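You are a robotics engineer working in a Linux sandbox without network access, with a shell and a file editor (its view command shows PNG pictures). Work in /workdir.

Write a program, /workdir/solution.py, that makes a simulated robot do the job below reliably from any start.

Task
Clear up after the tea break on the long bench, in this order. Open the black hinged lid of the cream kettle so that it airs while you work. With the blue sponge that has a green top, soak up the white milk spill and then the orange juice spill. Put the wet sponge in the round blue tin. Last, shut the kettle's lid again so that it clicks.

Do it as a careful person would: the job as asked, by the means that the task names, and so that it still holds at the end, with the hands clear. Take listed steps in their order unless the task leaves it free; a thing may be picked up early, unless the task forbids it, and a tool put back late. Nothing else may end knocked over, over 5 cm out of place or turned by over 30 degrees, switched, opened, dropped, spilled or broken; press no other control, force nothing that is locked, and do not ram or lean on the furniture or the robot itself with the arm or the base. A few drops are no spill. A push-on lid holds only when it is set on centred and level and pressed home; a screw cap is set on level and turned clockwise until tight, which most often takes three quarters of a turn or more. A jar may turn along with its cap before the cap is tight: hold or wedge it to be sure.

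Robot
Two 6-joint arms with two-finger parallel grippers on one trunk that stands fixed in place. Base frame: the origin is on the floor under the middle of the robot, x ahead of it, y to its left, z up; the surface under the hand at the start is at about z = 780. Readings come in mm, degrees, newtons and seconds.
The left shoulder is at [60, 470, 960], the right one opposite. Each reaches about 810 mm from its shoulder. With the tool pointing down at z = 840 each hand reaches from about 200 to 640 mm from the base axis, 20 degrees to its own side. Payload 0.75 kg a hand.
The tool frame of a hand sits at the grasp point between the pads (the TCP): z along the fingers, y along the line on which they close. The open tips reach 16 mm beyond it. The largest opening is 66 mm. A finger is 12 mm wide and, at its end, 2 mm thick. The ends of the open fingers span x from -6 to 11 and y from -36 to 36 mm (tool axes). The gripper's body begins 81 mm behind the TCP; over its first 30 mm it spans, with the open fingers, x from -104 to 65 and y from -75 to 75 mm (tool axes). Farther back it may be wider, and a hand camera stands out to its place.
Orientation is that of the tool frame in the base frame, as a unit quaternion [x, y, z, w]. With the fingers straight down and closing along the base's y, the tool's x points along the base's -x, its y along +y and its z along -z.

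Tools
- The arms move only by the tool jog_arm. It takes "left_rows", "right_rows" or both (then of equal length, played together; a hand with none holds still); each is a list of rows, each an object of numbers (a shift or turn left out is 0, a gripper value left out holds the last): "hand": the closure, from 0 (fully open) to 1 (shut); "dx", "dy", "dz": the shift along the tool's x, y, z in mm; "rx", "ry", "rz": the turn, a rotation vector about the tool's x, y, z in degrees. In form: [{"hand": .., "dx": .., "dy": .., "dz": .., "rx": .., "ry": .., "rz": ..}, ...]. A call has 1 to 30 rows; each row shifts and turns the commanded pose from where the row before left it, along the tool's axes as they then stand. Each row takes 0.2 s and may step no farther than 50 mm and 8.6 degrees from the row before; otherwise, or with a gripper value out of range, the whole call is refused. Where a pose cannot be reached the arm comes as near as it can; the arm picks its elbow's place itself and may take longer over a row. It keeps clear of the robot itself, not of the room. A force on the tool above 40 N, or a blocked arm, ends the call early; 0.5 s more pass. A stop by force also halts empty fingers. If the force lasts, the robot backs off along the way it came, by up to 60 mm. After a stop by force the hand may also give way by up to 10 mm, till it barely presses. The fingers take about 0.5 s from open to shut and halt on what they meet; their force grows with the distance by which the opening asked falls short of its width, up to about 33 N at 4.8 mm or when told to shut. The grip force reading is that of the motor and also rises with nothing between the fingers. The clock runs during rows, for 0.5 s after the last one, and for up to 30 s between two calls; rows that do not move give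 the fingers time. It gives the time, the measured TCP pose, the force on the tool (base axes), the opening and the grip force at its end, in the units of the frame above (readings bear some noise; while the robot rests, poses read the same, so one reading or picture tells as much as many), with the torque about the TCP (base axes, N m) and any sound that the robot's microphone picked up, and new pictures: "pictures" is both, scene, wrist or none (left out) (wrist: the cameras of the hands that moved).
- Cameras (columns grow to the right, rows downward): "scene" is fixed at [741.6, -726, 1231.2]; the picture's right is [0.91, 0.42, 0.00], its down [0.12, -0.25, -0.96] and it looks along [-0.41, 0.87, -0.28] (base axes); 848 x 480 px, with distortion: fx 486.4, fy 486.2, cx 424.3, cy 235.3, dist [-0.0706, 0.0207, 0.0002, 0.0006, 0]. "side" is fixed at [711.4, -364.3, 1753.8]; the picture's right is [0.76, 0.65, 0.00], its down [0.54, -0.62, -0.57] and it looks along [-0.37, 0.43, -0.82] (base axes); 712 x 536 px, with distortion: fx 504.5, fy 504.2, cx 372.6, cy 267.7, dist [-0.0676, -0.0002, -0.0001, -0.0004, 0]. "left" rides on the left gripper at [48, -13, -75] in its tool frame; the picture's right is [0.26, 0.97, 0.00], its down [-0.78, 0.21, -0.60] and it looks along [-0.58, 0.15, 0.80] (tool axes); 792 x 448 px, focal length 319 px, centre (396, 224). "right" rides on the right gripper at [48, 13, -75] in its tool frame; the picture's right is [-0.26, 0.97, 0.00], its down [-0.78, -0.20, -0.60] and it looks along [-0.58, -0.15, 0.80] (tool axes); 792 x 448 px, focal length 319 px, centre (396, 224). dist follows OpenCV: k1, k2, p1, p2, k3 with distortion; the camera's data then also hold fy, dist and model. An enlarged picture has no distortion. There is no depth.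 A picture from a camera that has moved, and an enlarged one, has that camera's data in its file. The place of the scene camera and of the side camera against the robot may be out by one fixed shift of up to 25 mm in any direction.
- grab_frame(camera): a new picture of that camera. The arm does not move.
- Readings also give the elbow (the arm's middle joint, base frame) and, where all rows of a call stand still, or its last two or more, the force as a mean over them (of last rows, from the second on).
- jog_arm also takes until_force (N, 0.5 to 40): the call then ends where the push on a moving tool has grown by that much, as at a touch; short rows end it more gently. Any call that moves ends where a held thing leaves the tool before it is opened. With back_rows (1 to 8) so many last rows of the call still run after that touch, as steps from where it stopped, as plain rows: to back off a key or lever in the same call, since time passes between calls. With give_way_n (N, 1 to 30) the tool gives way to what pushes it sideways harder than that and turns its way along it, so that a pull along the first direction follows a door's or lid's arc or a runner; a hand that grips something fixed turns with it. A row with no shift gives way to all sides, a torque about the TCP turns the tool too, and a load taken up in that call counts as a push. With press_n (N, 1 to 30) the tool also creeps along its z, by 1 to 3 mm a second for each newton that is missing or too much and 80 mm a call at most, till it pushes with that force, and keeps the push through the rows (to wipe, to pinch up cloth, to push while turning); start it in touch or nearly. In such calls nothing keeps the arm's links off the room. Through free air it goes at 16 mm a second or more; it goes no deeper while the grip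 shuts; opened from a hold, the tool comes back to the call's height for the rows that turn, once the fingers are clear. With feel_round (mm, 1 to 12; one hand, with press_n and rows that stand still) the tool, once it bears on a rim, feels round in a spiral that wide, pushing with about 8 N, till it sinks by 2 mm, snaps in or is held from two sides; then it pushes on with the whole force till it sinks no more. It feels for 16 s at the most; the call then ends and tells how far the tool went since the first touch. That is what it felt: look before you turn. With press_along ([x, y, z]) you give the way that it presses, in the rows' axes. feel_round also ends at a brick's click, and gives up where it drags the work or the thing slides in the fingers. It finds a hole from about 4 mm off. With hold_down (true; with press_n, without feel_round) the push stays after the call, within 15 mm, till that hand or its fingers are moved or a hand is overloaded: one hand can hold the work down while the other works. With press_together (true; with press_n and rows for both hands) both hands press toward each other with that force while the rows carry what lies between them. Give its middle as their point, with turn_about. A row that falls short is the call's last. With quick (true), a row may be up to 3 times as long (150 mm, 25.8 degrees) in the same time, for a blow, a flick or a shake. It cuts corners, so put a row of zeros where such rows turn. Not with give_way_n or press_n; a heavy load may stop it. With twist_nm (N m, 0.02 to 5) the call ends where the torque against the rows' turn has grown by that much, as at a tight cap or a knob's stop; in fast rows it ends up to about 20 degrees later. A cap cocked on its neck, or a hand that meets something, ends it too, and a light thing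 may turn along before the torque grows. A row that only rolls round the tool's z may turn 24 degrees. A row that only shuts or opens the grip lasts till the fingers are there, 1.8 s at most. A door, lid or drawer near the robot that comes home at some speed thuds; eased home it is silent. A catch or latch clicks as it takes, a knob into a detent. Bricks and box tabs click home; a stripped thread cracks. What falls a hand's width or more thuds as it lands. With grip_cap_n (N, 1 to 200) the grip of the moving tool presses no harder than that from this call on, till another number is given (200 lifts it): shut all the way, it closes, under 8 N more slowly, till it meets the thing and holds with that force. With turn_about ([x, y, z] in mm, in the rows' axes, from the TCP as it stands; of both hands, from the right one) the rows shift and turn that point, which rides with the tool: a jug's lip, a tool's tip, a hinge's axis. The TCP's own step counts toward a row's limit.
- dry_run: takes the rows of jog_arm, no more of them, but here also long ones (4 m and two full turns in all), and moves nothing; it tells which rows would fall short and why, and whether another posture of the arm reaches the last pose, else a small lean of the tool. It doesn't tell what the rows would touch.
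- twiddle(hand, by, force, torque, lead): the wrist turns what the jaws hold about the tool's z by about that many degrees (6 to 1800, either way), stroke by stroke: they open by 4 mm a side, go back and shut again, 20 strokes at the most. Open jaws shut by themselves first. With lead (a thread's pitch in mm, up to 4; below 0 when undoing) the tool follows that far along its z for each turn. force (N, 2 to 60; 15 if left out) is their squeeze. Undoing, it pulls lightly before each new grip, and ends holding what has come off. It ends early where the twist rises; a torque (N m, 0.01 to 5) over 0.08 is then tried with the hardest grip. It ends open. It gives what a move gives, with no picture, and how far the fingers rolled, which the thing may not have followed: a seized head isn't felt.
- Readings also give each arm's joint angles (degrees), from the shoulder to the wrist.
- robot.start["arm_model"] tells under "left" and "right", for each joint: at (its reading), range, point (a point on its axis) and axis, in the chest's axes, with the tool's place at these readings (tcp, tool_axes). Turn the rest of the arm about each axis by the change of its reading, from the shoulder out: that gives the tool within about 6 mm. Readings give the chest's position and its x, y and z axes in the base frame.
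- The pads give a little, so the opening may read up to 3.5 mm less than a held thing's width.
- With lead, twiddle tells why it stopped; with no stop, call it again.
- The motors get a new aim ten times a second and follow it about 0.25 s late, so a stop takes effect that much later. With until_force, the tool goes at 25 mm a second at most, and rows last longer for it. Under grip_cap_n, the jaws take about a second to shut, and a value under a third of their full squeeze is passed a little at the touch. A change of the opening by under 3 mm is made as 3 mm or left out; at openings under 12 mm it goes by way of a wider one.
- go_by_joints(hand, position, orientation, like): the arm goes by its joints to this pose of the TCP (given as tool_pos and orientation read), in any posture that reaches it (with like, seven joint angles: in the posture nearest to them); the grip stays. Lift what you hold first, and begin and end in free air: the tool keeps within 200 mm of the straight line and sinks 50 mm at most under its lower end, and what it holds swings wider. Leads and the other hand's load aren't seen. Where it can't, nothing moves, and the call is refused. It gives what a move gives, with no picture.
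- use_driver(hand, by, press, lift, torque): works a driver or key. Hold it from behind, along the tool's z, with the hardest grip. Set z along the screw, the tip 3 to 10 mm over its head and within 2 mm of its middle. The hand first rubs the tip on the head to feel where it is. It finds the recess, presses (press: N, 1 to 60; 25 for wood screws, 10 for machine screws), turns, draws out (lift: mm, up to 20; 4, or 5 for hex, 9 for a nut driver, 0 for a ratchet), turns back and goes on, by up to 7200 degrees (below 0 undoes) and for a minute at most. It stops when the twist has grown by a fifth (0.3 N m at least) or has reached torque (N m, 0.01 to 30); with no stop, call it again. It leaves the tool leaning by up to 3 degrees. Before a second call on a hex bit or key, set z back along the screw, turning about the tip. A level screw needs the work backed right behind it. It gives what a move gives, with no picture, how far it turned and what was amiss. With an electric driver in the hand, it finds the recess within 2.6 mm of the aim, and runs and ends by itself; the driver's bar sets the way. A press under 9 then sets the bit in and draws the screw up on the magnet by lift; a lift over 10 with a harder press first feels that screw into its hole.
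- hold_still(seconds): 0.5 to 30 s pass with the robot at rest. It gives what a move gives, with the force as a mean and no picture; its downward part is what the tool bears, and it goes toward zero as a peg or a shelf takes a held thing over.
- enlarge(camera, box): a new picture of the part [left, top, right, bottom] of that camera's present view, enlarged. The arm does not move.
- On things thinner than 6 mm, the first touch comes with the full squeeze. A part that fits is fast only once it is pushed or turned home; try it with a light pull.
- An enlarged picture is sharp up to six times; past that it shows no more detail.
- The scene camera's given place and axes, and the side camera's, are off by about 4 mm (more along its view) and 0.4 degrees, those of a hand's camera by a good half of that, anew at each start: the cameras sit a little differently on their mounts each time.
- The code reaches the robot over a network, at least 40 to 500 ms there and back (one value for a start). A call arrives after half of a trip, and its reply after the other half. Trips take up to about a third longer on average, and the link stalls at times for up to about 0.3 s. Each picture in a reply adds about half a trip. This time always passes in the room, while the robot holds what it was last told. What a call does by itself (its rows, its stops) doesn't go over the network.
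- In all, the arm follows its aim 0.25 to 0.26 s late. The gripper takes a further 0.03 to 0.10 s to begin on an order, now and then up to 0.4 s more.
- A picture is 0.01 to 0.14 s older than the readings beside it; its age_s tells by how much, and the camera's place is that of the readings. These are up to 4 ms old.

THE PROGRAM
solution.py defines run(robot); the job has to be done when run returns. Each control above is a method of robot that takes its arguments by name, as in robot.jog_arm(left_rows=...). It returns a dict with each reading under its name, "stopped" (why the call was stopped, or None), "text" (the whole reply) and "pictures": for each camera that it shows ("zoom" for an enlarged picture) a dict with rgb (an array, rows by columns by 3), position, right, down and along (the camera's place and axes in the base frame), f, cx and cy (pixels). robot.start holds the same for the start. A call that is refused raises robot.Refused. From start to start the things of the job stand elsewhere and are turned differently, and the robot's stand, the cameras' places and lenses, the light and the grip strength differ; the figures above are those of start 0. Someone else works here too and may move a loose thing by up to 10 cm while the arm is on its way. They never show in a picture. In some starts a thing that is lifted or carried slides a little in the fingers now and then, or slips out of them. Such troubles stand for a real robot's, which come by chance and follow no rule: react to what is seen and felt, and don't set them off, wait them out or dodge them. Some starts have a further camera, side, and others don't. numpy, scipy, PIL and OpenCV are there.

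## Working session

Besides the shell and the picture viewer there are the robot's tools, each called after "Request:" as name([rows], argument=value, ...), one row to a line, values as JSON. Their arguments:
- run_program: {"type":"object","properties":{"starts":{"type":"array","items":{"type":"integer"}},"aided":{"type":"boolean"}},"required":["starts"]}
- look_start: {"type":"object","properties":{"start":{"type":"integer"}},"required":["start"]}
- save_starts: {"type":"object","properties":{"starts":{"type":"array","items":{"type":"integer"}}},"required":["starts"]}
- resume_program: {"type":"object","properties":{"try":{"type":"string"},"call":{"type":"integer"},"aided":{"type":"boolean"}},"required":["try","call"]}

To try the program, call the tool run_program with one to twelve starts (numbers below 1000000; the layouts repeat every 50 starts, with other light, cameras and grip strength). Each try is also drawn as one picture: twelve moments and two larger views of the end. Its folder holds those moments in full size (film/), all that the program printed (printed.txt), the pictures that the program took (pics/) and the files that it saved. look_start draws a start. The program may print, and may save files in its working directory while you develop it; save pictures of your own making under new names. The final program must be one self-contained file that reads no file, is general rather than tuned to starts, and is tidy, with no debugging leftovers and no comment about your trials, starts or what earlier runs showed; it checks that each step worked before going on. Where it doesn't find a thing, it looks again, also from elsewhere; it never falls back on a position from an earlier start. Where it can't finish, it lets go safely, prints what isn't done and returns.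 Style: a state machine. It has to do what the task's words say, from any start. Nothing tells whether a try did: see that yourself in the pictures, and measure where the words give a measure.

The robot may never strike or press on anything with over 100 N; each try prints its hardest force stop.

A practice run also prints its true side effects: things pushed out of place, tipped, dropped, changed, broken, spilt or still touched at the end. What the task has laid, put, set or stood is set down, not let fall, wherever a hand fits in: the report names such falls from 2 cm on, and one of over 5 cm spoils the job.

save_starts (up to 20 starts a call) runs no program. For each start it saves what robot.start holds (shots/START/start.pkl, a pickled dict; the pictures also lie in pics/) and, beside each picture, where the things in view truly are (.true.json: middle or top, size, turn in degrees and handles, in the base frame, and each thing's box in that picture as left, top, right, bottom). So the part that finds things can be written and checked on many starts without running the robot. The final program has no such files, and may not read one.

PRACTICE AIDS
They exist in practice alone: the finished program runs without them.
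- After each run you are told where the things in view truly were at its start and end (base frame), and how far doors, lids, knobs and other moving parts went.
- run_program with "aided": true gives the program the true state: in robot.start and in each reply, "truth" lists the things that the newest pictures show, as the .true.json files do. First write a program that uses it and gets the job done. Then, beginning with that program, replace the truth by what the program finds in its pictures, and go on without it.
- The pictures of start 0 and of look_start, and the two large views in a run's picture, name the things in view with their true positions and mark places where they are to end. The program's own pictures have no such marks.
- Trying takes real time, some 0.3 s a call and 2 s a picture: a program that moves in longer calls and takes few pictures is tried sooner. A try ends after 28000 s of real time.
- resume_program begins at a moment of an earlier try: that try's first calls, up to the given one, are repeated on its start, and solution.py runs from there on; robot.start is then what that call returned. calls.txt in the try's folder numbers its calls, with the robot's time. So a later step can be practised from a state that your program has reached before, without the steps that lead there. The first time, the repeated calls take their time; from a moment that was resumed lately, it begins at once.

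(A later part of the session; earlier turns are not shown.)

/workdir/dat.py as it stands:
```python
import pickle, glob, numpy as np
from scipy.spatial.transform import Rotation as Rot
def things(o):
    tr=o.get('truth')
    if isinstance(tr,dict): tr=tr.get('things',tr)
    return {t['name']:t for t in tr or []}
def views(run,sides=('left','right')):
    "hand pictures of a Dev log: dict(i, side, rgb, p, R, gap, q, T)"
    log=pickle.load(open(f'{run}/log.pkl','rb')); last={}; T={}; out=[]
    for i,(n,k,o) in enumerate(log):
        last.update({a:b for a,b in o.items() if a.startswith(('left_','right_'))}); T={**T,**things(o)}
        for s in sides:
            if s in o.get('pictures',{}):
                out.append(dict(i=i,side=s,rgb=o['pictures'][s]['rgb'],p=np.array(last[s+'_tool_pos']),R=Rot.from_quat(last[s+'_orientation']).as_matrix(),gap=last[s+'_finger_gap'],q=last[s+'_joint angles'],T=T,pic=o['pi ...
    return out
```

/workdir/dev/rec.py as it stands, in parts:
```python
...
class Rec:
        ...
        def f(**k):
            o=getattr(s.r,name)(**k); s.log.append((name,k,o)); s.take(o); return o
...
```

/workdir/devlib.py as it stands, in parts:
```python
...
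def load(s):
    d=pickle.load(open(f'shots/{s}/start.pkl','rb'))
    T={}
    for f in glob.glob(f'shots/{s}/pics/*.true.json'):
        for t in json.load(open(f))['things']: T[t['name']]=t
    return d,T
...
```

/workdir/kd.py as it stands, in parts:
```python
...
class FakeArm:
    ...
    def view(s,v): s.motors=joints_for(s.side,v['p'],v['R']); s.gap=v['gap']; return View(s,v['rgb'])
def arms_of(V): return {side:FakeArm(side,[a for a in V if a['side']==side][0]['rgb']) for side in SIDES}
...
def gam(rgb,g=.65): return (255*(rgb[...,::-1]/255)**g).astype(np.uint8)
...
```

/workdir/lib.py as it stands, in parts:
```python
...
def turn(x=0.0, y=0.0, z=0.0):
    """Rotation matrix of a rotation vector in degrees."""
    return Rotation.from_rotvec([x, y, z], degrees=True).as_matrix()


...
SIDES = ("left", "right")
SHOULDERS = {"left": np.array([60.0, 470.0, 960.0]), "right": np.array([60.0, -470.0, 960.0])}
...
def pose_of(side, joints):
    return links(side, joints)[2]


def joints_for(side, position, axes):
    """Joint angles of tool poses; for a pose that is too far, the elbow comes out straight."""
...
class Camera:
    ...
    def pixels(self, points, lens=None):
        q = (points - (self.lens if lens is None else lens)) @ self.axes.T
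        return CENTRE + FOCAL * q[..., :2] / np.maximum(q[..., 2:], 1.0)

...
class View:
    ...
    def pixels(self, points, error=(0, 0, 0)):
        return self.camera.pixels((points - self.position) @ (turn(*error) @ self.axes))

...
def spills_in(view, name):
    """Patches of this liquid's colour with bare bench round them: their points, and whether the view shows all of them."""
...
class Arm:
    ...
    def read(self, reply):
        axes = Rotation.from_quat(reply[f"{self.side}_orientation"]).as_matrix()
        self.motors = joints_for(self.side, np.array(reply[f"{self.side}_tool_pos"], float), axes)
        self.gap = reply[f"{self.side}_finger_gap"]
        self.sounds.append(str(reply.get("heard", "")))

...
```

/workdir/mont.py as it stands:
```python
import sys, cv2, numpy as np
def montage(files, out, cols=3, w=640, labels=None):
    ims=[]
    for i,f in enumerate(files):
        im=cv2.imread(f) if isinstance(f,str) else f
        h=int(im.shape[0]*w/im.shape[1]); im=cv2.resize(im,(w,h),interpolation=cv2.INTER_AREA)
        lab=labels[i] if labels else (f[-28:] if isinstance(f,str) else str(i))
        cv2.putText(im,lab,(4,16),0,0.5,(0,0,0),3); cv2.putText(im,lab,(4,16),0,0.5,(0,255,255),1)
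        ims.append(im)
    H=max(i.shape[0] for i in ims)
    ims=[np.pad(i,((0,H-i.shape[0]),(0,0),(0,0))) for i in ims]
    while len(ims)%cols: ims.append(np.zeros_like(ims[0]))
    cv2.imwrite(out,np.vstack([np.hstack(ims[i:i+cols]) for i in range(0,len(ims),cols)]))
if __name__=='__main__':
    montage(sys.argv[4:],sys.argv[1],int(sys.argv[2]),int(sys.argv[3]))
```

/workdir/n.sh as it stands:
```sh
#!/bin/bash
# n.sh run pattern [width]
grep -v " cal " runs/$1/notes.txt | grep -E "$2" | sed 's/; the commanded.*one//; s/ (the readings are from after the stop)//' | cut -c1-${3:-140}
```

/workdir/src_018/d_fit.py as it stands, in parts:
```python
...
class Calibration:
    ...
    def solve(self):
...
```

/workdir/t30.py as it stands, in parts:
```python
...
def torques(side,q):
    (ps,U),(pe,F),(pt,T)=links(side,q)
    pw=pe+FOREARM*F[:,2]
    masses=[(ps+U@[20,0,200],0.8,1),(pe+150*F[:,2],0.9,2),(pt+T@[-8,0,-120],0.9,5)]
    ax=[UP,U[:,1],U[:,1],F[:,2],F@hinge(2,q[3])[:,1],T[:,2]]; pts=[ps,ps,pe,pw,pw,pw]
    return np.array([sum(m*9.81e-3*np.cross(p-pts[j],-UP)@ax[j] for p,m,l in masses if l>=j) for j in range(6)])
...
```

```bash
cd /workdir; ./n.sh 035_start80 "." 170 | grep -v tinfit | head -50; for s in 50 51 56 61 64 66 71 78 88; do echo == $s; ./n.sh 035_start$s " (pick|gripped|TROUBLE|low|tin|opened|risen|drawn off) " 150 | cut -d' ' -f1,3- | sed 's/|.*//; s/TROUBLE.*/TROUBLE/' | tr '\n' ' ' | sed 's/  */ /g'; echo; done
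```

```text
[8] 19s tip [43.2 0.4 186.4] 
[11] 28s levered 6 7.40 | lid 5.80 [0 0 0] 0
[14] 32s drawn [53.9 2.9 210.7] 2.01 0.76 | lid 2.90 [0 0 0] 0
[23] 54s knob 22.90 | lid 2.80 [0 0 0] 0
[25] 56s trial 0.82 0.65 | lid 15.80 [0 0 0] 0
[26] 61s swung | lid 81.80 [0 0 0] 0
[31] 72s stock l {juice: [77, 359]} T [216 16] S [-90 561] C None 
[31] 72s corner [80 515 0] 
[34] 82s stock r {juice: [100, 385], milk: [-5, 233]} T [216 16] S [-90 561] C [80 515] 
[35] 84s stock l {juice: [90, 376], milk: [-112, 687]} T [236 37] S [-78 572] C [91 529] 
[35] 84s corner [87 530 0] 
[35] 84s pick left 40 348.21 -1 32.15 
[38] 96s sponge [339 217.9 781.2 348.6 -0.5 -0.9] 0.91 214 [342 218 796] 
[41] 101s sponge [340.1 217.8 780.2 348.3 0 -0.9] 0.82 244 [342 218 796] 
[43] 109s gripped 54.40 [-4.6 -1.5 2 ] 
[45] 112s lifted 52.90 
[46] 113s wipe milk [314.5 333.9 780 ] -88.14 38.00 
[48] 124s wiped 52.90 -8.33 [308 343 795] 
[52] 133s residue 304 52.90 [-4.8 -3.6 -0.9] 
[53] 134s wipe milk [304.1 334.9 780 ] -108.97 36.50 
[55] 141s TROUBLE wipe the left arm stopped in row 12 (left hand): the force on the tool passed its limit at 40 N [316 346 795] 
[59] 146s wipe milk [304.1 334.9 780 ] -108.97 36.50 
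[62] 159s wiped 49.20 -11.92 [293 354 793] 
[65] 166s residue 1085 48.80 [-5.9 -3.5 -1.7] 
[66] 167s wipe milk [288.1 337.5 780 ] -100.15 10.25 
[68] 174s TROUBLE wipe the left arm stopped in row 10 (left hand): the force on the tool passed its limit at 40 N [275 379 788] 
[72] 179s wipe milk [288.1 337.5 780 ] -100.15 10.25 
[74] 185s TROUBLE wipe the left arm stopped in row 11 (left hand): the force on the tool passed its limit at 45 N [277 378 787] 
[78] 190s over [288.1 142.5 780 ] 160 
[82] 201s low [289 142 816] 
[83] 202s opened [282 137 786] 
[87] 207s risen 0.00 0 [287 87 16] 
[89] 210s risen 0.00 0 [287 87 16] 
[107] 240s TROUBLE find_sponge the sponge is nowhere in sight [287 87 16] 
[127] 272s TROUBLE find_sponge the sponge is nowhere in sight [287 87 16] 
[147] 303s TROUBLE find_sponge the sponge is nowhere in sight [287 87 16] 
[167] 335s TROUBLE find_sponge the sponge is nowhere in sight [287 87 16] 
[186] 364s TROUBLE find_sponge the sponge is nowhere in sight [287 87 16] 
[206] 395s TROUBLE find_sponge the sponge is nowhere in sight [287 87 16] 
[225] 424s TROUBLE find_sponge the sponge is nowhere in sight [287 87 16] 
[244] 453s TROUBLE find_sponge the sponge is nowhere in sight [287 87 16] 
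[262] 483s TROUBLE find_sponge the sponge is nowhere in sight [287 87 16] 
[282] 516s TROUBLE find_sponge the sponge is nowhere in sight [287 87 16] 
[301] 546s TROUBLE find_sponge the sponge is nowhere in sight [287 87 16] 
[320] 576s TROUBLE find_sponge the sponge is nowhere in sight [287 87 16] 
[336] 598s TROUBLE find_sponge the sponge is nowhere in sight [287 87 16] 
[354] 627s TROUBLE find_sponge the sponge is nowhere in sight [287 87 16] 
[374] 657s TROUBLE find_sponge the sponge is nowhere in sight [287 87 16] 
[394] 688s TROUBLE find_sponge the sponge is nowhere in sight [287 87 16] 
== 50
[41] pick left -20 278.92 -1 40.00 [44] pick left -20 279.25 -1 40.00 [53] gripped 52.20 [0.1 -1 3.6] [77] low [344 -24 810] [78] opened [346 -22 796] [82] risen 0.75 41506 [346 -22 796] [84] risen 0.72 29803 [346 -22 796] [87] pick right 0 68.01 1 40.00 [98] gripped 45.60 [5.7 1.9 10.6] [101] tin [645.5 -158.3 780 ] [645 -167 822] 8.22 [15.7 65.4 31.1 35.3 69 101.8] [109] low [646.8 -162.6 780 ] miss [0.4 1.6 2.8] aim [659.1 -183.1 833.6] [656 -173 824] [110] opened [654 -161 800] [114] risen 0.74 30683 [654 -161 800] [116] risen 0.62 20380 [654 -161 800] [117] drawn off [654 -161 800] [646 -170 822] 
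== 51
[36] pick left -20 131.16 1 17.41 [39] pick left 15 311.91 -1 26.49 [52] gripped 49.40 [-4.6 -0.3 5.2] [76] low [322 -22 809] [77] opened [317 -22 796] [81] risen 0.77 36688 [317 -22 796] [83] risen 0.75 27641 [317 -22 796] [85] pick right 0 36.72 1 40.00 [99] gripped 51.00 [-10.9 -7.6 3.1] [102] tin [569.4 -77.2 780 ] [577 -79 822] 12.14 [44.1 44.8 69.8 -24.7 41.4 -132.3] [110] low [567.7 -75.2 780 ] miss [-0.7 0.9 0.8] aim [545.1 -78.7 827.6] [559 -82 822] [111] opened [573 -81 800] [115] risen 0.71 36515 [573 -81 800] [117] risen 0.67 25662 [573 -81 800] [118] drawn off [573 -81 800] [575 -79 822] 
== 56
[36] pick left -20 274.67 -1 40.00 [39] pick left -20 273.86 1 38.62 [48] gripped 54.00 [-2 7.5 -3 ] [80] low [344 16 820] [81] opened [343 8 796] [85] risen 0.76 38470 [343 8 796] [87] risen 0.72 27874 [343 8 796] [90] pick right 15 64.30 1 40.00 [93] pick right 0 64.10 1 40.00 [105] gripped 21.10 [5.3 7.4 16.3] [106] TROUBLE [111] pick right 0 63.33 1 40.00 [114] pick right 0 63.19 1 40.00 [127] gripped 50.70 [0.8 -1.4 6.2] [130] tin [562.4 -261.6 780 ] [563 -264 822] 18.81 [29.1 39.5 75.5 -10.7 60.5 -115.6] [137] low [560 -260.7 780 ] miss [2.4 1.3 1.5] aim [540.2 -243.4 821.7] [546 -246 815] [138] opened [549 -248 800] [142] risen 0.66 43056 [549 -248 800] [144] risen 0.54 30707 [549 -248 800] [145] drawn off [549 -248 800] [563 -264 822] 
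== 61
[37] pick left -20 202.41 1 31.26 [50] gripped 52.80 [-8.8 6.6 -0.9] [74] low [385 -12 810] [75] opened [384 -12 796] [79] risen 0.81 45098 [378 -7 806] [81] risen 0.45 26334 [370 10 796] [84] pick right -20 185.81 1 40.00 [99] gripped 51.60 [-1.6 -0.6 1.8] [102] tin [606.9 -272.7 780 ] [582 -288 822] 17.95 [11.8 40.3 78.2 28.7 48.5 131.4] [110] low [599.3 -272.8 780 ] miss [-2.5 0.7 1.6] aim [586.5 -277.1 820.7] [588 -273 818] [111] opened [586 -274 800] [115] risen 0.65 37129 [596 -278 800] [117] risen 0.76 28142 [596 -278 800] [118] drawn off [596 -278 800] [582 -288 822] 
== 64
[34] pick left 40 -13.36 -1 10.98 [37] pick left 0 167.94 1 40.00 [49] gripped 51.70 [0.9 7.1 2.7] [55] low [348 106 811] [56] opened [349 107 796] [60] risen 0.76 38209 [348 108 796] [62] risen 0.80 31014 [348 108 796] [64] pick right 30 61.75 1 40.00 [72] gripped 24.70 [-14 -6.8 -18.6] [76] opened [364 96 813] [80] risen 0.59 8336 [364 96 813] [82] risen 0.64 5750 [364 96 813] [82] TROUBLE [84] pick right 30 46.10 1 40.00 [87] pick right 30 46.72 1 40.00 [96] gripped 25.80 [-3.3 -7.6 -2.9] [115] tin [638.7 -212.5 780 ] [636 -227 822] 19.98 [25.9 55.9 46.1 -11 57 33 ] [124] low [641.9 -216.3 780 ] miss [0.3 0.4 0.6] aim [665.1 -218.9 835.8] [664 -230 835] [125] opened [656 -229 816] [129] risen 0.47 29244 [656 -229 816] [131] risen 0.64 19466 [656 -229 816] [132] drawn off [656 -229 816] [636 -227 822] 
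== 66
[36] pick left 0 91.34 -1 40.00 [39] pick left 0 92.38 -1 19.42 [46] gripped 52.50 [-2.8 -3 1.6] [64] tin [587.4 22.2 780 ] [593 17 822] 15.47 [-38.2 62.5 32.3 -5.1 65.7 -163.9] [71] low [584.5 17.2 780 ] miss [0.3 -0.7 -1 ] aim [570 37.7 822.5] [577 45 821] [72] opened [579 37 800] [76] risen 0.58 49325 [579 37 800] [78] risen 0.53 26576 [579 37 800] [79] drawn off [579 37 800] [591 21 822] 
== 71
[37] pick left 0 -6.43 -1 40.00 [44] gripped 52.40 [-8.6 -1.5 -2.2] [64] tin [606.7 -19.7 780 ] [622 -26 822] 11.44 [-39.9 64.1 32.4 -6.1 51.8 -166.5] [73] low [610.1 -12.1 780 ] miss [2.2 -1.1 9.7] aim [597.3 8.2 837.1] [602 4 843] [74] opened [593 -7 800] [78] risen 0.88 32301 [593 -7 800] [80] risen 0.61 19551 [593 -7 800] [81] drawn off [593 -7 800] [621 -26 822] 
== 78
[37] pick left 30 250.47 -1 40.00 [45] gripped 52.50 [-5.1 -5.4 3.7] [65] low [396 6 812] [66] opened [395 7 796] [70] risen 0.65 31721 [395 7 796] [72] risen 0.70 22306 [395 7 796] [74] pick right 15 63.71 1 40.00 [77] pick right 15 63.91 1 40.00 [91] gripped 33.30 [9.5 9 12.8] [92] TROUBLE [98] pick right 15 63.95 1 40.00 [113] gripped 22.90 [11.6 13.8 14.3] [114] TROUBLE [119] pick right 15 64.47 1 40.00 [122] pick right 15 64.54 1 40.00 [134] gripped 45.50 [8.7 6.8 9.1] [137] tin [687 -81.4 780 ] [681 -94 822] 7.92 [35.6 63.9 32.9 -15.1 50.6 -155.6] [144] low [687.7 -81.5 780 ] miss [1.2 1.6 7.1] aim [664.8 -89.4 838.2] [663 -93 831] [145] opened [677 -67 800] [149] risen 0.54 46231 [677 -67 800] [151] risen 0.30 25224 [677 -67 800] [152] drawn off [677 -67 800] [677 -90 822] 
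== 88
[42] TROUBLE [46] pick left -35 325.38 1 39.41 [55] gripped 52.80 [6.2 -1.9 4.8] [76] low [376 -18 814] [77] opened [375 -14 796] [81] risen 0.71 34721 [375 -14 796] [83] risen 0.75 25994 [375 -14 796] [85] pick right -20 277.03 -1 34.99 [102] gripped 50.90 [-1.8 -0.2 2.3] [105] tin [641.4 -279.5 780 ] [642 -280 822] 13.20 [9.7 43.9 70.4 30 55.1 141.3] [112] low [641.8 -279.8 780 ] miss [0.3 1.7 0.6] aim [615.5 -284.3 825.9] [612 -285 822] [113] opened [608 -277 800] [117] risen 0.52 37569 [608 -277 800] [119] risen 0.49 26724 [608 -277 800] [120] drawn off [608 -277 800] [641 -287 822] 
```

```bash
cd /workdir; cat > t34.py <<'EOF'
import pickle,sys,numpy as np,cv2
ims=[]
for a in sys.argv[1:]:
    run,ids=a.split(':'); log=pickle.load(open(f'runs/{run}/log.pkl','rb'))
    for i in map(int,ids.split(',')):
        while 'pictures' not in log[i][1]: i-=1
        im=(255*(list(log[i][2]['pictures'].values())[0]['rgb'][...,::-1]/255)**.6).astype(np.uint8).copy()
        cv2.putText(im,f'{run[4:]} {i}',(8,24),0,.8,(0,0,255),2); ims.append(cv2.resize(im,(528,299)))
while len(ims)%3: ims.append(ims[0]*0)
cv2.imwrite('v/a.png',np.vstack([np.hstack(ims[k:k+3]) for k in range(0,len(ims),3)]))
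EOF
python t34.py 035_start50:116 035_start51:117 035_start56:144 035_start61:117 035_start66:78 035_start71:80 035_start78:151 035_start88:119 035_start80:35
```

```text
(no output)
```

View /workdir/v/a.png

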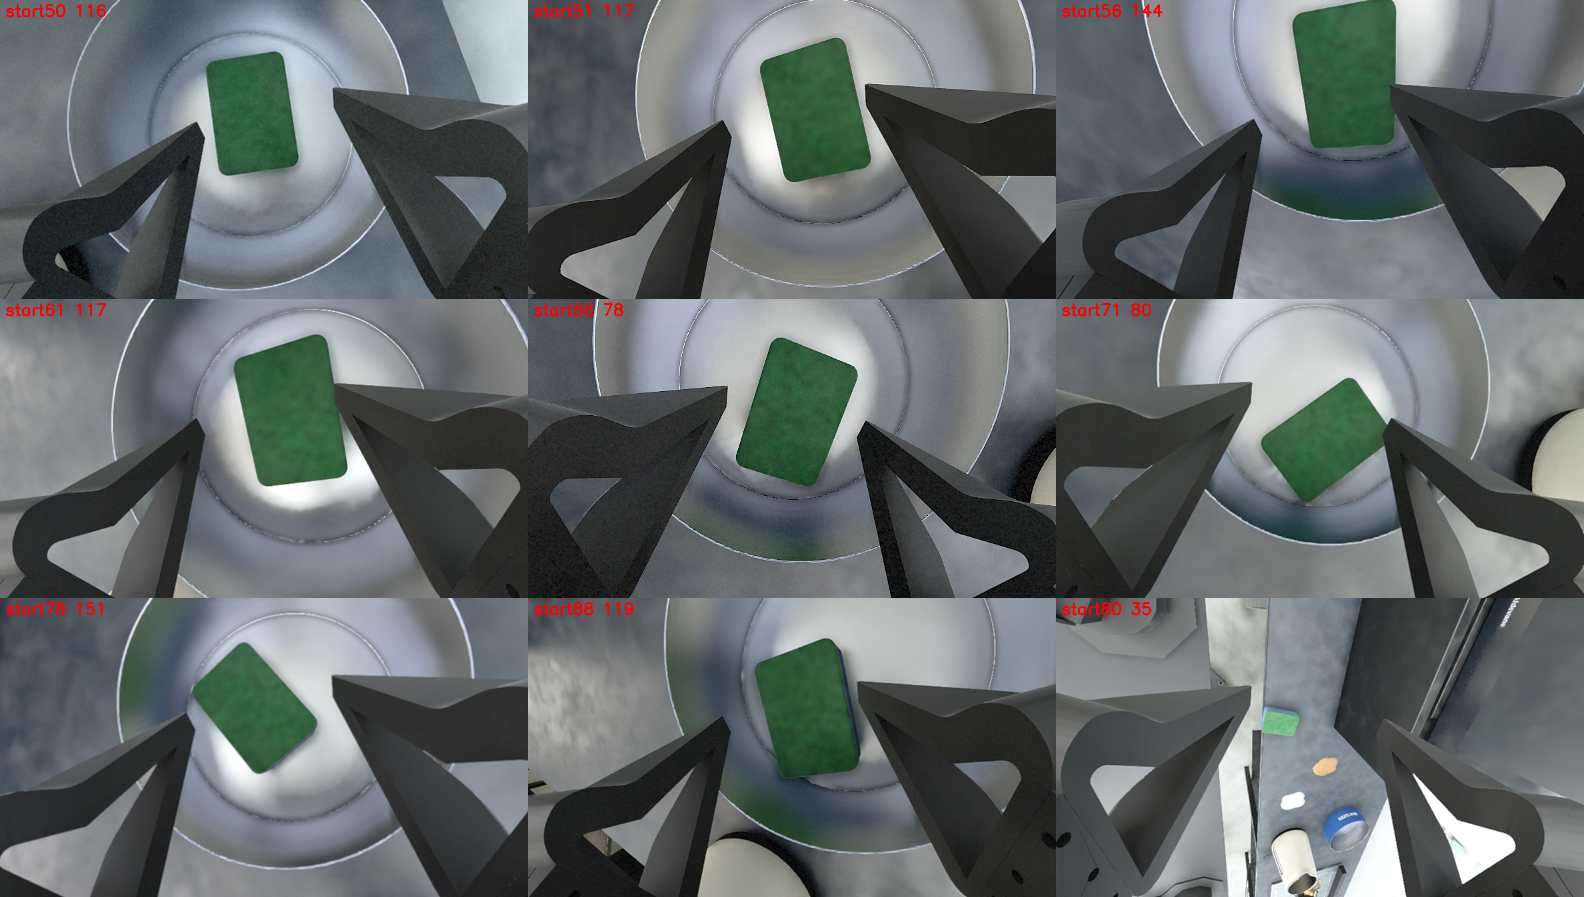

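```bash
cd /workdir; export OMP_NUM_THREADS=1; ./n.sh 035_start78 "." 170 | sed -n '/\[74\]/,/\[134\]/p' | cut -d' ' -f1,3-; cat > t35.py <<'EOF'
from kd import *
import sys
run,side,a,b=sys.argv[1],sys.argv[2],int(sys.argv[3]),int(sys.argv[4]); log=pickle.load(open(f'runs/{run}/log.pkl','rb'))
for i in range(a,b):
    n,k,o=log[i]
    if side+'_rows' not in k or 'pictures' in k: continue
    R=Rot.from_quat(o[side+'_orientation']).as_matrix(); T=things(o)
    print(i,len(k[side+'_rows']),np.array(o[side+'_tool_pos']),joints_for(side,np.array(o[side+'_tool_pos']),R),o[side+'_finger_gap'],T.get('sponge',{}).get('centre',''))
EOF
python t35.py 035_start78 right 75 93
```

```text
[74] pick right 15 63.71 1 40.00 
[77] sponge [400.8 12.7 777.8 63.9 1.4 1.9] 0.87 106 [395 7 796] 
[77] pick right 15 63.91 1 40.00 
[80] sponge [402.7 10.8 780.1 63.8 0.8 -0 ] 0.86 171 [395 7 796] 
[85] sponge [404.6 7.6 785.6 63.8 -1.7 -4.7] 0.75 200 [395 7 796] 
[89] sponge [404.7 6.5 784.3 63.9 -1.7 -3.9] 0.82 186 [395 7 796] 
[91] gripped 33.30 [9.5 9 12.8] 
[92] TROUBLE pick_sponge the right arm stopped in row 4 (right hand): the held thing left the tool [398 4 796] 
[98] pick right 15 63.95 1 40.00 
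[101] sponge [404.1 9 777.9 63.9 1.2 2 ] 0.87 103 [398 4 796] 
[106] sponge [405 4.3 783 64.2 -0.6 -1.3] 0.76 183 [398 4 796] 
[111] sponge [408.5 3.5 785.3 63.8 -1.7 -4.4] 0.79 198 [398 4 796] 
[113] gripped 22.90 [11.6 13.8 14.3] 
[114] TROUBLE pick_sponge the right arm stopped in row 4 (right hand): the held thing left the tool [398 -1 796] 
[119] pick right 15 64.47 1 40.00 
[122] sponge [407.3 2.7 780.4 64.5 0.9 -0.7] 0.85 109 [398 -1 796] 
[122] pick right 15 64.54 1 40.00 
[125] sponge [404.8 -0.7 779.2 63.9 -1.1 0.9] 0.86 134 [398 -1 796] 
[130] sponge [406 -0.1 782.7 64.6 -0.3 -1.3] 0.72 207 [398 -1 796] 
[132] sponge [409 -1.1 785.5 64.3 -1.8 -4.5] 0.79 195 [398 -1 796] 
[134] gripped 45.50 [8.7 6.8 9.1] 
75 13 [404.6   5.5 876. ] [ 52.4  45.4  55.4   5.4  68.7 -11.7] 65.5 [395.0, 7.0, 796.0]
76 1 [404.4   5.4 874.5] [ 52.4  45.6  55.4   5.3  68.7 -11.8] 65.5 [395.0, 7.0, 796.0]
78 2 [392.8 -17.4 863.1] [ 51.7  40.7  66.6   6.2  63.  -12.8] 65.5 [395.0, 7.0, 796.0]
79 1 [392.2 -19.  862.1] [ 51.7  40.5  67.1   6.1  62.8 -12.8] 65.5 [395.0, 7.0, 796.0]
81 6 [379.   -8.3 851.1] [ 62.5  42.   69.  -23.3  61.4   9. ] 65.5 [395.0, 7.0, 796.0]
82 1 [380.9  -3.6 851.5] [ 62.6  42.5  68.  -23.6  61.1   9. ] 65.5 [395.0, 7.0, 796.0]
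83 1 [381.4  -6.6 847. ] [ 62.4  42.5  68.8 -23.7  60.6   9.1] 65.5 [395.0, 7.0, 796.0]
84 1 [378.8  -8.2 845.7] [ 62.5  42.5  69.1 -23.6  61.1   9.1] 65.5 [395.0, 7.0, 796.0]
86 2 [381.   -8.5 845.3] [ 60.2  42.1  68.6 -16.6  60.3   3.8] 65.5 [395.0, 7.0, 796.0]
87 1 [380.2  -7.9 850.5] [ 60.3  41.3  69.3 -16.5  59.7   4.2] 65.5 [395.0, 7.0, 796.0]
88 1 [379.8  -7.8 853.4] [ 60.4  41.   69.2 -16.7  60.1   4. ] 65.5 [395.0, 7.0, 796.0]
90 20 [415.7 -14.1 825.7] [ 48.5  46.9  63.   11.7  60.3 -17.9] 65.9 [409.0, 0.0, 796.0]
91 2 [418.3 -14.9 826.9] [ 48.1  47.1  62.5  12.3  60.8 -18.6] 33.3 [409.0, 0.0, 797.0]
92 4 [417.9 -17.3 846.3] [ 48.1  45.6  61.2  11.5  64.1 -17.4] 13.7 [398.0, 4.0, 796.0]
```

```bash
cd /workdir; export OMP_NUM_THREADS=1; cat > t36.py <<'EOF'
"lag of each joint behind its command at rest"
from kd import *
import sys,glob
exec(open('t30.py').read().split("def torques")[1].split("rows=[]")[0].join(["def torques",""]))
np.set_printoptions(precision=2,suppress=True,linewidth=200)
def lags(run):
    log=pickle.load(open(f'{run}/log.pkl','rb')); out=[]
    rd=lambda o,s:(np.array(o[s+'_tool_pos'],float),Rot.from_quat(o[s+'_orientation']).as_matrix())
    for s in SIDES:
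        aim=rd(log[0][2],s); prev=joints_for(s,*aim)
        for i,(n,k,o) in enumerate(log):
            if s+'_rows' not in k: continue
            Q=[joints_for(s,*aim)]
            for r in k[s+'_rows']:
                g=lambda *n:np.array([r.get(a,0.) for a in n]); aim=(aim[0]+aim[1]@g('dx','dy','dz'),aim[1]@turn(*g('rx','ry','rz'))); Q.append(joints_for(s,*aim))
            Q=np.array(Q); m=joints_for(s,*rd(o,s))
            if o['stopped'] or 'commanded pose is now the measured' in o['text']: aim=rd(o,s)
            elif np.abs(Q[-1]-Q[0]).max()>.01:
                # distance travelled since the last reversal
                d=np.zeros(6)
                for j in range(6):
                    sg=np.sign(Q[-1,j]-Q[-2,j]); t=len(Q)-1
                    while t>0 and np.sign(Q[t,j]-Q[t-1,j])==sg: t-=1
                    d[j]=Q[-1,j]-Q[t,j]
                out.append(dict(run=run,s=s,i=i,lag=Q[-1]-m,d=d,q=m,moved=m-prev,tau=torques(s,m),z=o[s+'_tool_pos'][2],gap=o[s+'_finger_gap'],n=len(Q)-1,last=Q[-1]-Q[-2]))
            prev=m
    return out
if __name__=='__main__':
    L=sum([lags(r) for r in sorted(glob.glob('runs/03[25]_*'))],[]); pickle.dump(L,open('lags.pkl','wb'))
    for run in sorted({l['run'] for l in L})[-10:]:
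        for s in SIDES:
            r=f'{run[9:]} {s[0]}'
            for j in (0,1,2,4):
                X=[l for l in L if l['run']==run and l['s']==s and abs(l['d'][j])>3]
                A=np.array([[1,np.sign(l['d'][j])] for l in X]); b=np.array([l['lag'][j] for l in X]); x=np.linalg.lstsq(A,b,rcond=None)[0]
                r+=f' | {x[0]:5.2f} {x[1]:5.2f} {np.median(np.abs(A@x-b))*1.48:.2f}'
            print(r)
EOF
python t36.py
```

```text
start50 l |  0.18  0.19 0.38 | -0.77  0.94 0.62 |  0.06  0.42 0.44 | -0.16  0.25 0.27
start50 r |  0.20  0.09 0.21 | -0.71  1.01 0.60 |  0.16  0.36 0.29 | -0.26  0.22 0.27
start51 l |  0.10  0.19 0.28 | -0.53  1.00 0.47 | -0.29  0.60 0.25 |  0.04  0.29 0.18
start51 r |  0.26  0.11 0.30 | -0.35  0.96 0.50 | -0.16  0.48 0.28 | -0.13  0.44 0.36
start56 l |  0.18  0.12 0.27 | -1.23  1.24 0.30 |  0.16  0.48 0.24 | -0.13  0.17 0.20
start56 r |  0.35 -0.00 0.63 | -0.12  0.97 0.73 | -0.37  0.36 0.59 |  0.04  0.38 0.52
start61 l |  0.17  0.09 0.40 | -0.79  1.01 0.51 | -0.14  0.53 0.31 | -0.23  0.25 0.31
start61 r | -0.03  0.19 0.16 | -0.75  1.05 0.49 |  0.09  0.43 0.42 | -0.12  0.23 0.34
start64 l |  0.28  0.07 0.23 | -0.72  0.78 0.42 | -0.06  0.45 0.36 | -0.08  0.39 0.34
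start64 r | -0.03  0.18 0.16 | -0.91  1.00 0.47 |  0.15  0.47 0.23 | -0.22  0.17 0.23
start66 l | -0.27  0.04 0.46 | -0.28  1.04 0.46 | -0.16  0.42 0.34 |  0.13  0.21 0.32
start66 r |  0.42  0.08 0.31 | -0.22  0.93 0.20 | -0.15  0.34 0.37 | -0.07  0.18 0.35
start71 l |  0.11  0.02 0.12 | -1.02  0.98 0.59 |  0.25  0.45 0.43 | -0.24  0.33 0.24
start71 r |  0.17  0.07 0.16 | -0.37  1.02 0.37 |  0.09  0.43 0.32 | -0.23  0.29 0.27
start78 l | -0.57  0.00 0.98 | -0.11  0.97 0.34 | -0.36  0.39 0.33 | -0.06  0.28 0.40
start78 r |  0.27  0.11 0.59 | -0.41  1.12 0.38 |  0.01  0.49 0.41 | -0.36  0.28 0.30
start80 l |  0.68  0.25 0.38 | -0.16  0.73 0.53 | -0.64  0.54 0.32 | -0.09  0.31 0.30
start80 r |  0.13  0.02 0.23 |  0.15  1.03 0.27 | -0.40  0.57 0.28 | -0.04  0.31 0.31
start88 l |  0.15  0.15 0.20 | -0.73  0.94 0.47 | -0.04  0.51 0.23 | -0.17  0.21 0.17
start88 r |  0.14  0.01 0.28 | -0.53  0.99 0.34 | -0.19  0.57 0.25 | -0.14  0.28 0.20
```

```bash
cd /workdir; export OMP_NUM_THREADS=1; cat > t37.py <<'EOF'
import pickle,numpy as np
np.set_printoptions(precision=2,suppress=True,linewidth=200)
L=[l for l in pickle.load(open('lags.pkl','rb')) if l['z']>835]
keys=sorted({(l['run'],l['s']) for l in L})
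def fit(j,g,loc,label,sel=lambda l,j:abs(l['d'][j])>3):
    X=[l for l in L if sel(l,j)]; G=np.array([g(l,j) for l in X]); nl=len(loc(X[0],j)); A=np.zeros((len(X),G.shape[1]+nl*len(keys))); A[:,:G.shape[1]]=G
    for i,l in enumerate(X): k=G.shape[1]+nl*keys.index((l['run'],l['s'])); A[i,k:k+nl]=loc(l,j)
    b=np.array([l['lag'][j] for l in X]); w=np.ones(len(b))
    for _ in range(5):
        x=np.linalg.solve(A.T@(A*w[:,None])+np.diag(np.r_[np.full(G.shape[1],1e-4),np.full(nl*len(keys),.05)]),A.T@(w*b)); e=A@x-b; w=1/(1+(e/.4)**2)
    print(j,label,len(X),'mad',round(np.median(abs(e))*1.48,2),x[:G.shape[1]],'loc sd',x[G.shape[1]:].reshape(-1,nl).std(0))
sg=lambda l,j:np.sign(l['d'][j])
for j in (0,1,2,4):
    fit(j,lambda l,j:[1,sg(l,j)],lambda l,j:[1],'base')
    fit(j,lambda l,j:[1,sg(l,j),l['tau'][j],abs(l['tau'][j])*sg(l,j),l['q'][j]/57,l['last'][j]],lambda l,j:[1],'tau,|tau|s,q,last')
    fit(j,lambda l,j:[1,sg(l,j),l['tau'][j],abs(l['tau'][j])*sg(l,j),l['q'][j]/57,l['last'][j]],lambda l,j:[1,l['q'][j]/57],'+local q')
    fit(j,lambda l,j:[1,sg(l,j),l['tau'][j],abs(l['tau'][j])*sg(l,j),l['q'][j]/57,l['last'][j]],lambda l,j:[1,l['q'][j]/57,sg(l,j)],'+local q,s')
    fit(j,lambda l,j:[1,sg(l,j),l['tau'][j],abs(l['tau'][j])*sg(l,j),l['q'][j]/57,l['last'][j]],lambda l,j:[1,*(l['q']/57)],'+local all q')
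EOF
python t37.py; python - <<'EOF'
import pickle,numpy as np
np.set_printoptions(precision=2,suppress=True,linewidth=200)
for l in pickle.load(open('/workdir/lags.pkl','rb')):
    if l['run'].endswith('035_start78') and l['s']=='r'+'ight' and 74<l['i']<93: print(l['i'],l['n'],'lag',l['lag'][:5],'d',l['d'][:5],'moved',l['moved'][:5])
EOF
```

```text
0 base 848 mad 0.3 [0.11 0.1 ] loc sd [0.16]
0 tau,|tau|s,q,last 848 mad 0.29 [ 0.07  0.2   0.    0.   -0.38 -0.03] loc sd [0.32]
0 +local q 848 mad 0.21 [ 0.01  0.15  0.    0.   -0.44  0.03] loc sd [0.64 0.58]
0 +local q,s 848 mad 0.2 [ 0.03  0.13  0.    0.   -0.42  0.02] loc sd [0.66 0.63 0.12]
0 +local all q 848 mad 0.16 [ 0.66  0.17  0.    0.   -0.85  0.03] loc sd [0.59 0.54 0.49 0.27 0.29 0.27 0.1 ]
1 base 1050 mad 0.44 [-0.52  1.01] loc sd [0.31]
1 tau,|tau|s,q,last 1050 mad 0.26 [ 0.62  0.62 -0.2   0.07  0.25  0.04] loc sd [0.27]
1 +local q 1050 mad 0.25 [ 0.69  0.6  -0.21  0.07  0.36  0.04] loc sd [0.24 0.33]
1 +local q,s 1050 mad 0.23 [ 0.66  0.57 -0.2   0.07  0.31  0.04] loc sd [0.24 0.3  0.08]
1 +local all q 1050 mad 0.17 [ 0.52  0.58 -0.2   0.07  0.23  0.03] loc sd [0.47 0.39 0.28 0.24 0.27 0.19 0.11]
2 base 1060 mad 0.33 [-0.17  0.52] loc sd [0.19]
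2 tau,|tau|s,q,last 1060 mad 0.33 [ 0.53  0.45 -0.12  0.01 -0.16  0.04] loc sd [0.19]
2 +local q 1060 mad 0.29 [ 1.03  0.5  -0.19 -0.   -0.31  0.04] loc sd [0.68 0.36]
2 +local q,s 1060 mad 0.27 [ 1.02  0.46 -0.2   0.01 -0.3   0.04] loc sd [0.65 0.35 0.1 ]
2 +local all q 1060 mad 0.2 [ 0.5   0.44 -0.13  0.01 -0.1   0.04] loc sd [0.6  0.4  0.45 0.34 0.37 0.22 0.14]
4 base 1125 mad 0.3 [-0.09  0.29] loc sd [0.13]
4 tau,|tau|s,q,last 1125 mad 0.28 [-0.31  0.17  0.2   0.15  0.15  0.07] loc sd [0.14]
4 +local q 1125 mad 0.26 [-0.33  0.17  0.24  0.13  0.16  0.07] loc sd [0.23 0.17]
4 +local q,s 1125 mad 0.25 [-0.33  0.18  0.27  0.14  0.16  0.07] loc sd [0.31 0.22 0.09]
4 +local all q 1125 mad 0.19 [-0.26  0.18  0.11  0.09  0.17  0.06] loc sd [0.6  0.26 0.4  0.32 0.3  0.14 0.1 ]
75 13 lag [-0.02  0.18  0.97  0.14 -0.44] d [ 21.44  29.42  18.57 -34.4  -40.95] moved [ 21.49  29.38  17.09 -34.86 -40.31]
78 2 lag [-0.15 -2.47  1.13  0.17 -0.39] d [-0.76 -7.37 11.38  0.81 -5.66] moved [-0.67 -4.86 11.14  0.84 -5.65]
81 6 lag [ 0.19  0.21  0.19 -0.32 -0.32] d [ 11.08   3.93  -0.61 -29.98   1.38] moved [ 10.78   1.45   1.86 -29.43  -1.37]
82 1 lag [ 0.12  0.    0.59 -0.22 -1.14] d [ 0.03  0.33 -0.57 -0.14 -1.09] moved [ 0.1   0.54 -0.97 -0.24 -0.28]
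83 1 lag [-0.1  -0.05  1.26  0.06 -0.82] d [-0.39  0.    1.45  0.1  -0.22] moved [-0.17  0.06  0.79 -0.18 -0.54]
84 1 lag [ 0.19 -0.46  0.69  0.19 -0.48] d [ 0.43 -0.45 -0.32  0.32  0.8 ] moved [ 0.14 -0.04  0.24  0.18  0.45]
86 2 lag [-0.07 -2.78  1.34  0.15 -1.17] d [-2.54 -2.69  0.21  6.87 -1.5 ] moved [-2.27 -0.39 -0.39  6.84 -0.9 ]
87 1 lag [ 0.32 -2.52  1.21 -0.31 -0.72] d [ 0.42 -0.63  0.51 -0.32 -0.07] moved [ 0.03 -0.88  0.65  0.14 -0.51]
88 1 lag [ 0.23 -2.38  0.2  -0.19 -0.15] d [ 0.04 -0.1  -1.11 -0.11  0.94] moved [ 0.13 -0.24 -0.1  -0.23  0.37]
90 20 lag [-0.32  0.52 -0.31  0.4   0.1 ] d [-12.42   3.88  -6.68  30.19   4.35] moved [-11.91   6.05  -6.23  28.64   0.28]
```

```bash
cd /workdir; export OMP_NUM_THREADS=1; cat > t38.py <<'EOF'
exec(open('t37.py').read().split('for j in (0,1,2,4)')[0])
from lib import links,SHOULDERS,pose_of
def r(l): return np.linalg.norm((pose_of(l['s'],l['q'])[0]-SHOULDERS[l['s']])[:2])/1000
def w(l): p,a=pose_of(l['s'],l['q']); return np.linalg.norm((p-200*a[:,2]-SHOULDERS[l['s']])[:2])/1000
for j in range(6):
    for nm,f in(('tcp',r),('wrist',w)):
        if j==1 or nm=='wrist': fit(j,lambda l,j:[1,sg(l,j),f(l),f(l)*sg(l,j),l['last'][j]],lambda l,j:[1],nm)
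fit(1,lambda l,j:[1,sg(l,j),np.sin(np.radians(l['q'][1])),np.sin(np.radians(l['q'][1]))*sg(l,j),l['last'][j]],lambda l,j:[1],'sin q')
fit(1,lambda l,j:[1,sg(l,j),l['q'][1]/100,l['q'][1]/100*sg(l,j),l['last'][j]],lambda l,j:[1],'q')
for lo,hi in((-40,-10),(-10,10),(10,25),(25,40),(40,50),(50,70)):
    print(lo,hi,[[round(f([l['lag'][1] for l in L if lo<l['q'][1]<hi and s*l['d'][1]>2]),2) for f in (np.median,np.std,len)] for s in(1,-1)])
EOF
python t38.py | sed 's/np.float64//g'
```

```text
0 wrist 848 mad 0.31 [ 0.69  0.   -1.51  0.47 -0.08] loc sd [0.15]
1 tcp 1050 mad 0.29 [ 0.73  0.45 -3.04  1.34  0.04] loc sd [0.3]
1 wrist 1050 mad 0.27 [ 0.83  0.47 -3.57  1.44  0.06] loc sd [0.28]
2 wrist 1060 mad 0.32 [-0.6   0.57  1.2  -0.23  0.05] loc sd [0.17]
3 wrist 786 mad 0.34 [-0.57 -0.04  0.96  0.3   0.07] loc sd [0.33]
4 wrist 1125 mad 0.29 [-0.06  0.31 -0.09 -0.28  0.07] loc sd [0.13]
5 wrist 899 mad 0.31 [ 0.54  0.08 -1.02  0.16  0.02] loc sd [0.24]
1 sin q 1050 mad 0.28 [-0.33  0.94 -1.02  0.42  0.03] loc sd [0.25]
1 q 1050 mad 0.29 [-0.32  0.94 -1.66  0.69  0.03] loc sd [0.25]
-40 -10 [[(0.71), (0.36), 81], [(-0.85), (0.42), 148]]
-10 10 [[(0.66), (0.39), 209], [(-1.19), (0.4), 176]]
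10 25 [[(0.66), (0.48), 134], [(-1.59), (0.41), 96]]
25 40 [[(0.23), (0.51), 99], [(-2.06), (0.38), 84]]
40 50 [[(0.21), (0.52), 48], [(-2.31), (0.38), 45]]
50 70 [[(-0.03), (0.47), 38], [(-2.82), (0.45), 48]]
```

```bash
cd /workdir; export OMP_NUM_THREADS=1; cat > t39.py <<'EOF'
from kd import *
import sys
ims=[]
for a in sys.argv[1:]:
    run,ids=a.split(':'); V=views('runs/'+run); A=arms_of(V)
    for i in map(int,ids.split(',')):
        v=[v for v in V if v['i']==i][0]; view=A[v['side']].view(v); im=gam(v['rgb'],.7).copy()
        for name in('milk','juice'):
            for p,whole in spills_in(view,name):
                uv=view.pixels(p); cv2.polylines(im,[cv2.convexHull(np.int32(uv))],True,(0,0,255) if whole else (255,0,255),1); print(run,i,name,whole,p.mean(0),cv2.minAreaRect(p[:,:2].astype(np.float32))[1])
        ims.append(im)
while len(ims)%2: ims.append(ims[0]*0)
cv2.imwrite('v/a.png',np.vstack([np.hstack(ims[k:k+2]) for k in range(0,len(ims),2)]))
EOF
./n.sh 035_start88 "stock|TROUBLE" 120; python t39.py 035_start80:31,35 035_start88:31,34
```

```text
[33] 72s stock l {juice: [86, 382]} T [232 21] S [-96 466] C None 
[36] 80s stock r {juice: [102, 378]} T [261 18] S [-77 477] C [102 533] 
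[38] 89s stock r {juice: [101, 379]} T [260 22] S [-76 477] C [102 535] 
[40] 95s stock r {juice: [101, 380]} T [259 21] S [-75 476] C [102 534] 
[42] 100s stock r {juice: [102, 381]} T [259 22] S [-76 477] C [102 535] 
[42] 100s TROUBLE survey not found: milk [303 165 796] 
[44] 110s stock r {juice: [102, 384], milk: [-5, 234]} T [259 22] S [-80 472] C [102 535] 
[46] 116s stock l {juice: [100, 384], milk: [-6, 234]} T [259 23] S [-76 462] C [99 536] 
035_start80 31 juice True [486.9 -31.1 780. ] (86.37117767333984, 79.99066925048828)
035_start80 35 milk True [288.2 296.3 780. ] (47.75685501098633, 62.890464782714844)
035_start80 35 juice True [486.  -29.9 780. ] (78.16463470458984, 87.63961791992188)
035_start88 31 milk False [ 226.  -446.2  780. ] (169.07113647460938, 57.17060089111328)
035_start88 31 milk False [ 739.6 -168.1  780. ] (144.88169860839844, 67.12825012207031)Traceback (most recent call last):
  File "/workdir/t39.py", line 7, in <module>
    v=[v for v in V if v['i']==i][0]; view=A[v['side']].view(v); im=gam(v['rgb'],.7).copy()
      ~~~~~~~~~~~~~~~~~~~~~~~~~~~^^^
IndexError: list index out of range
```

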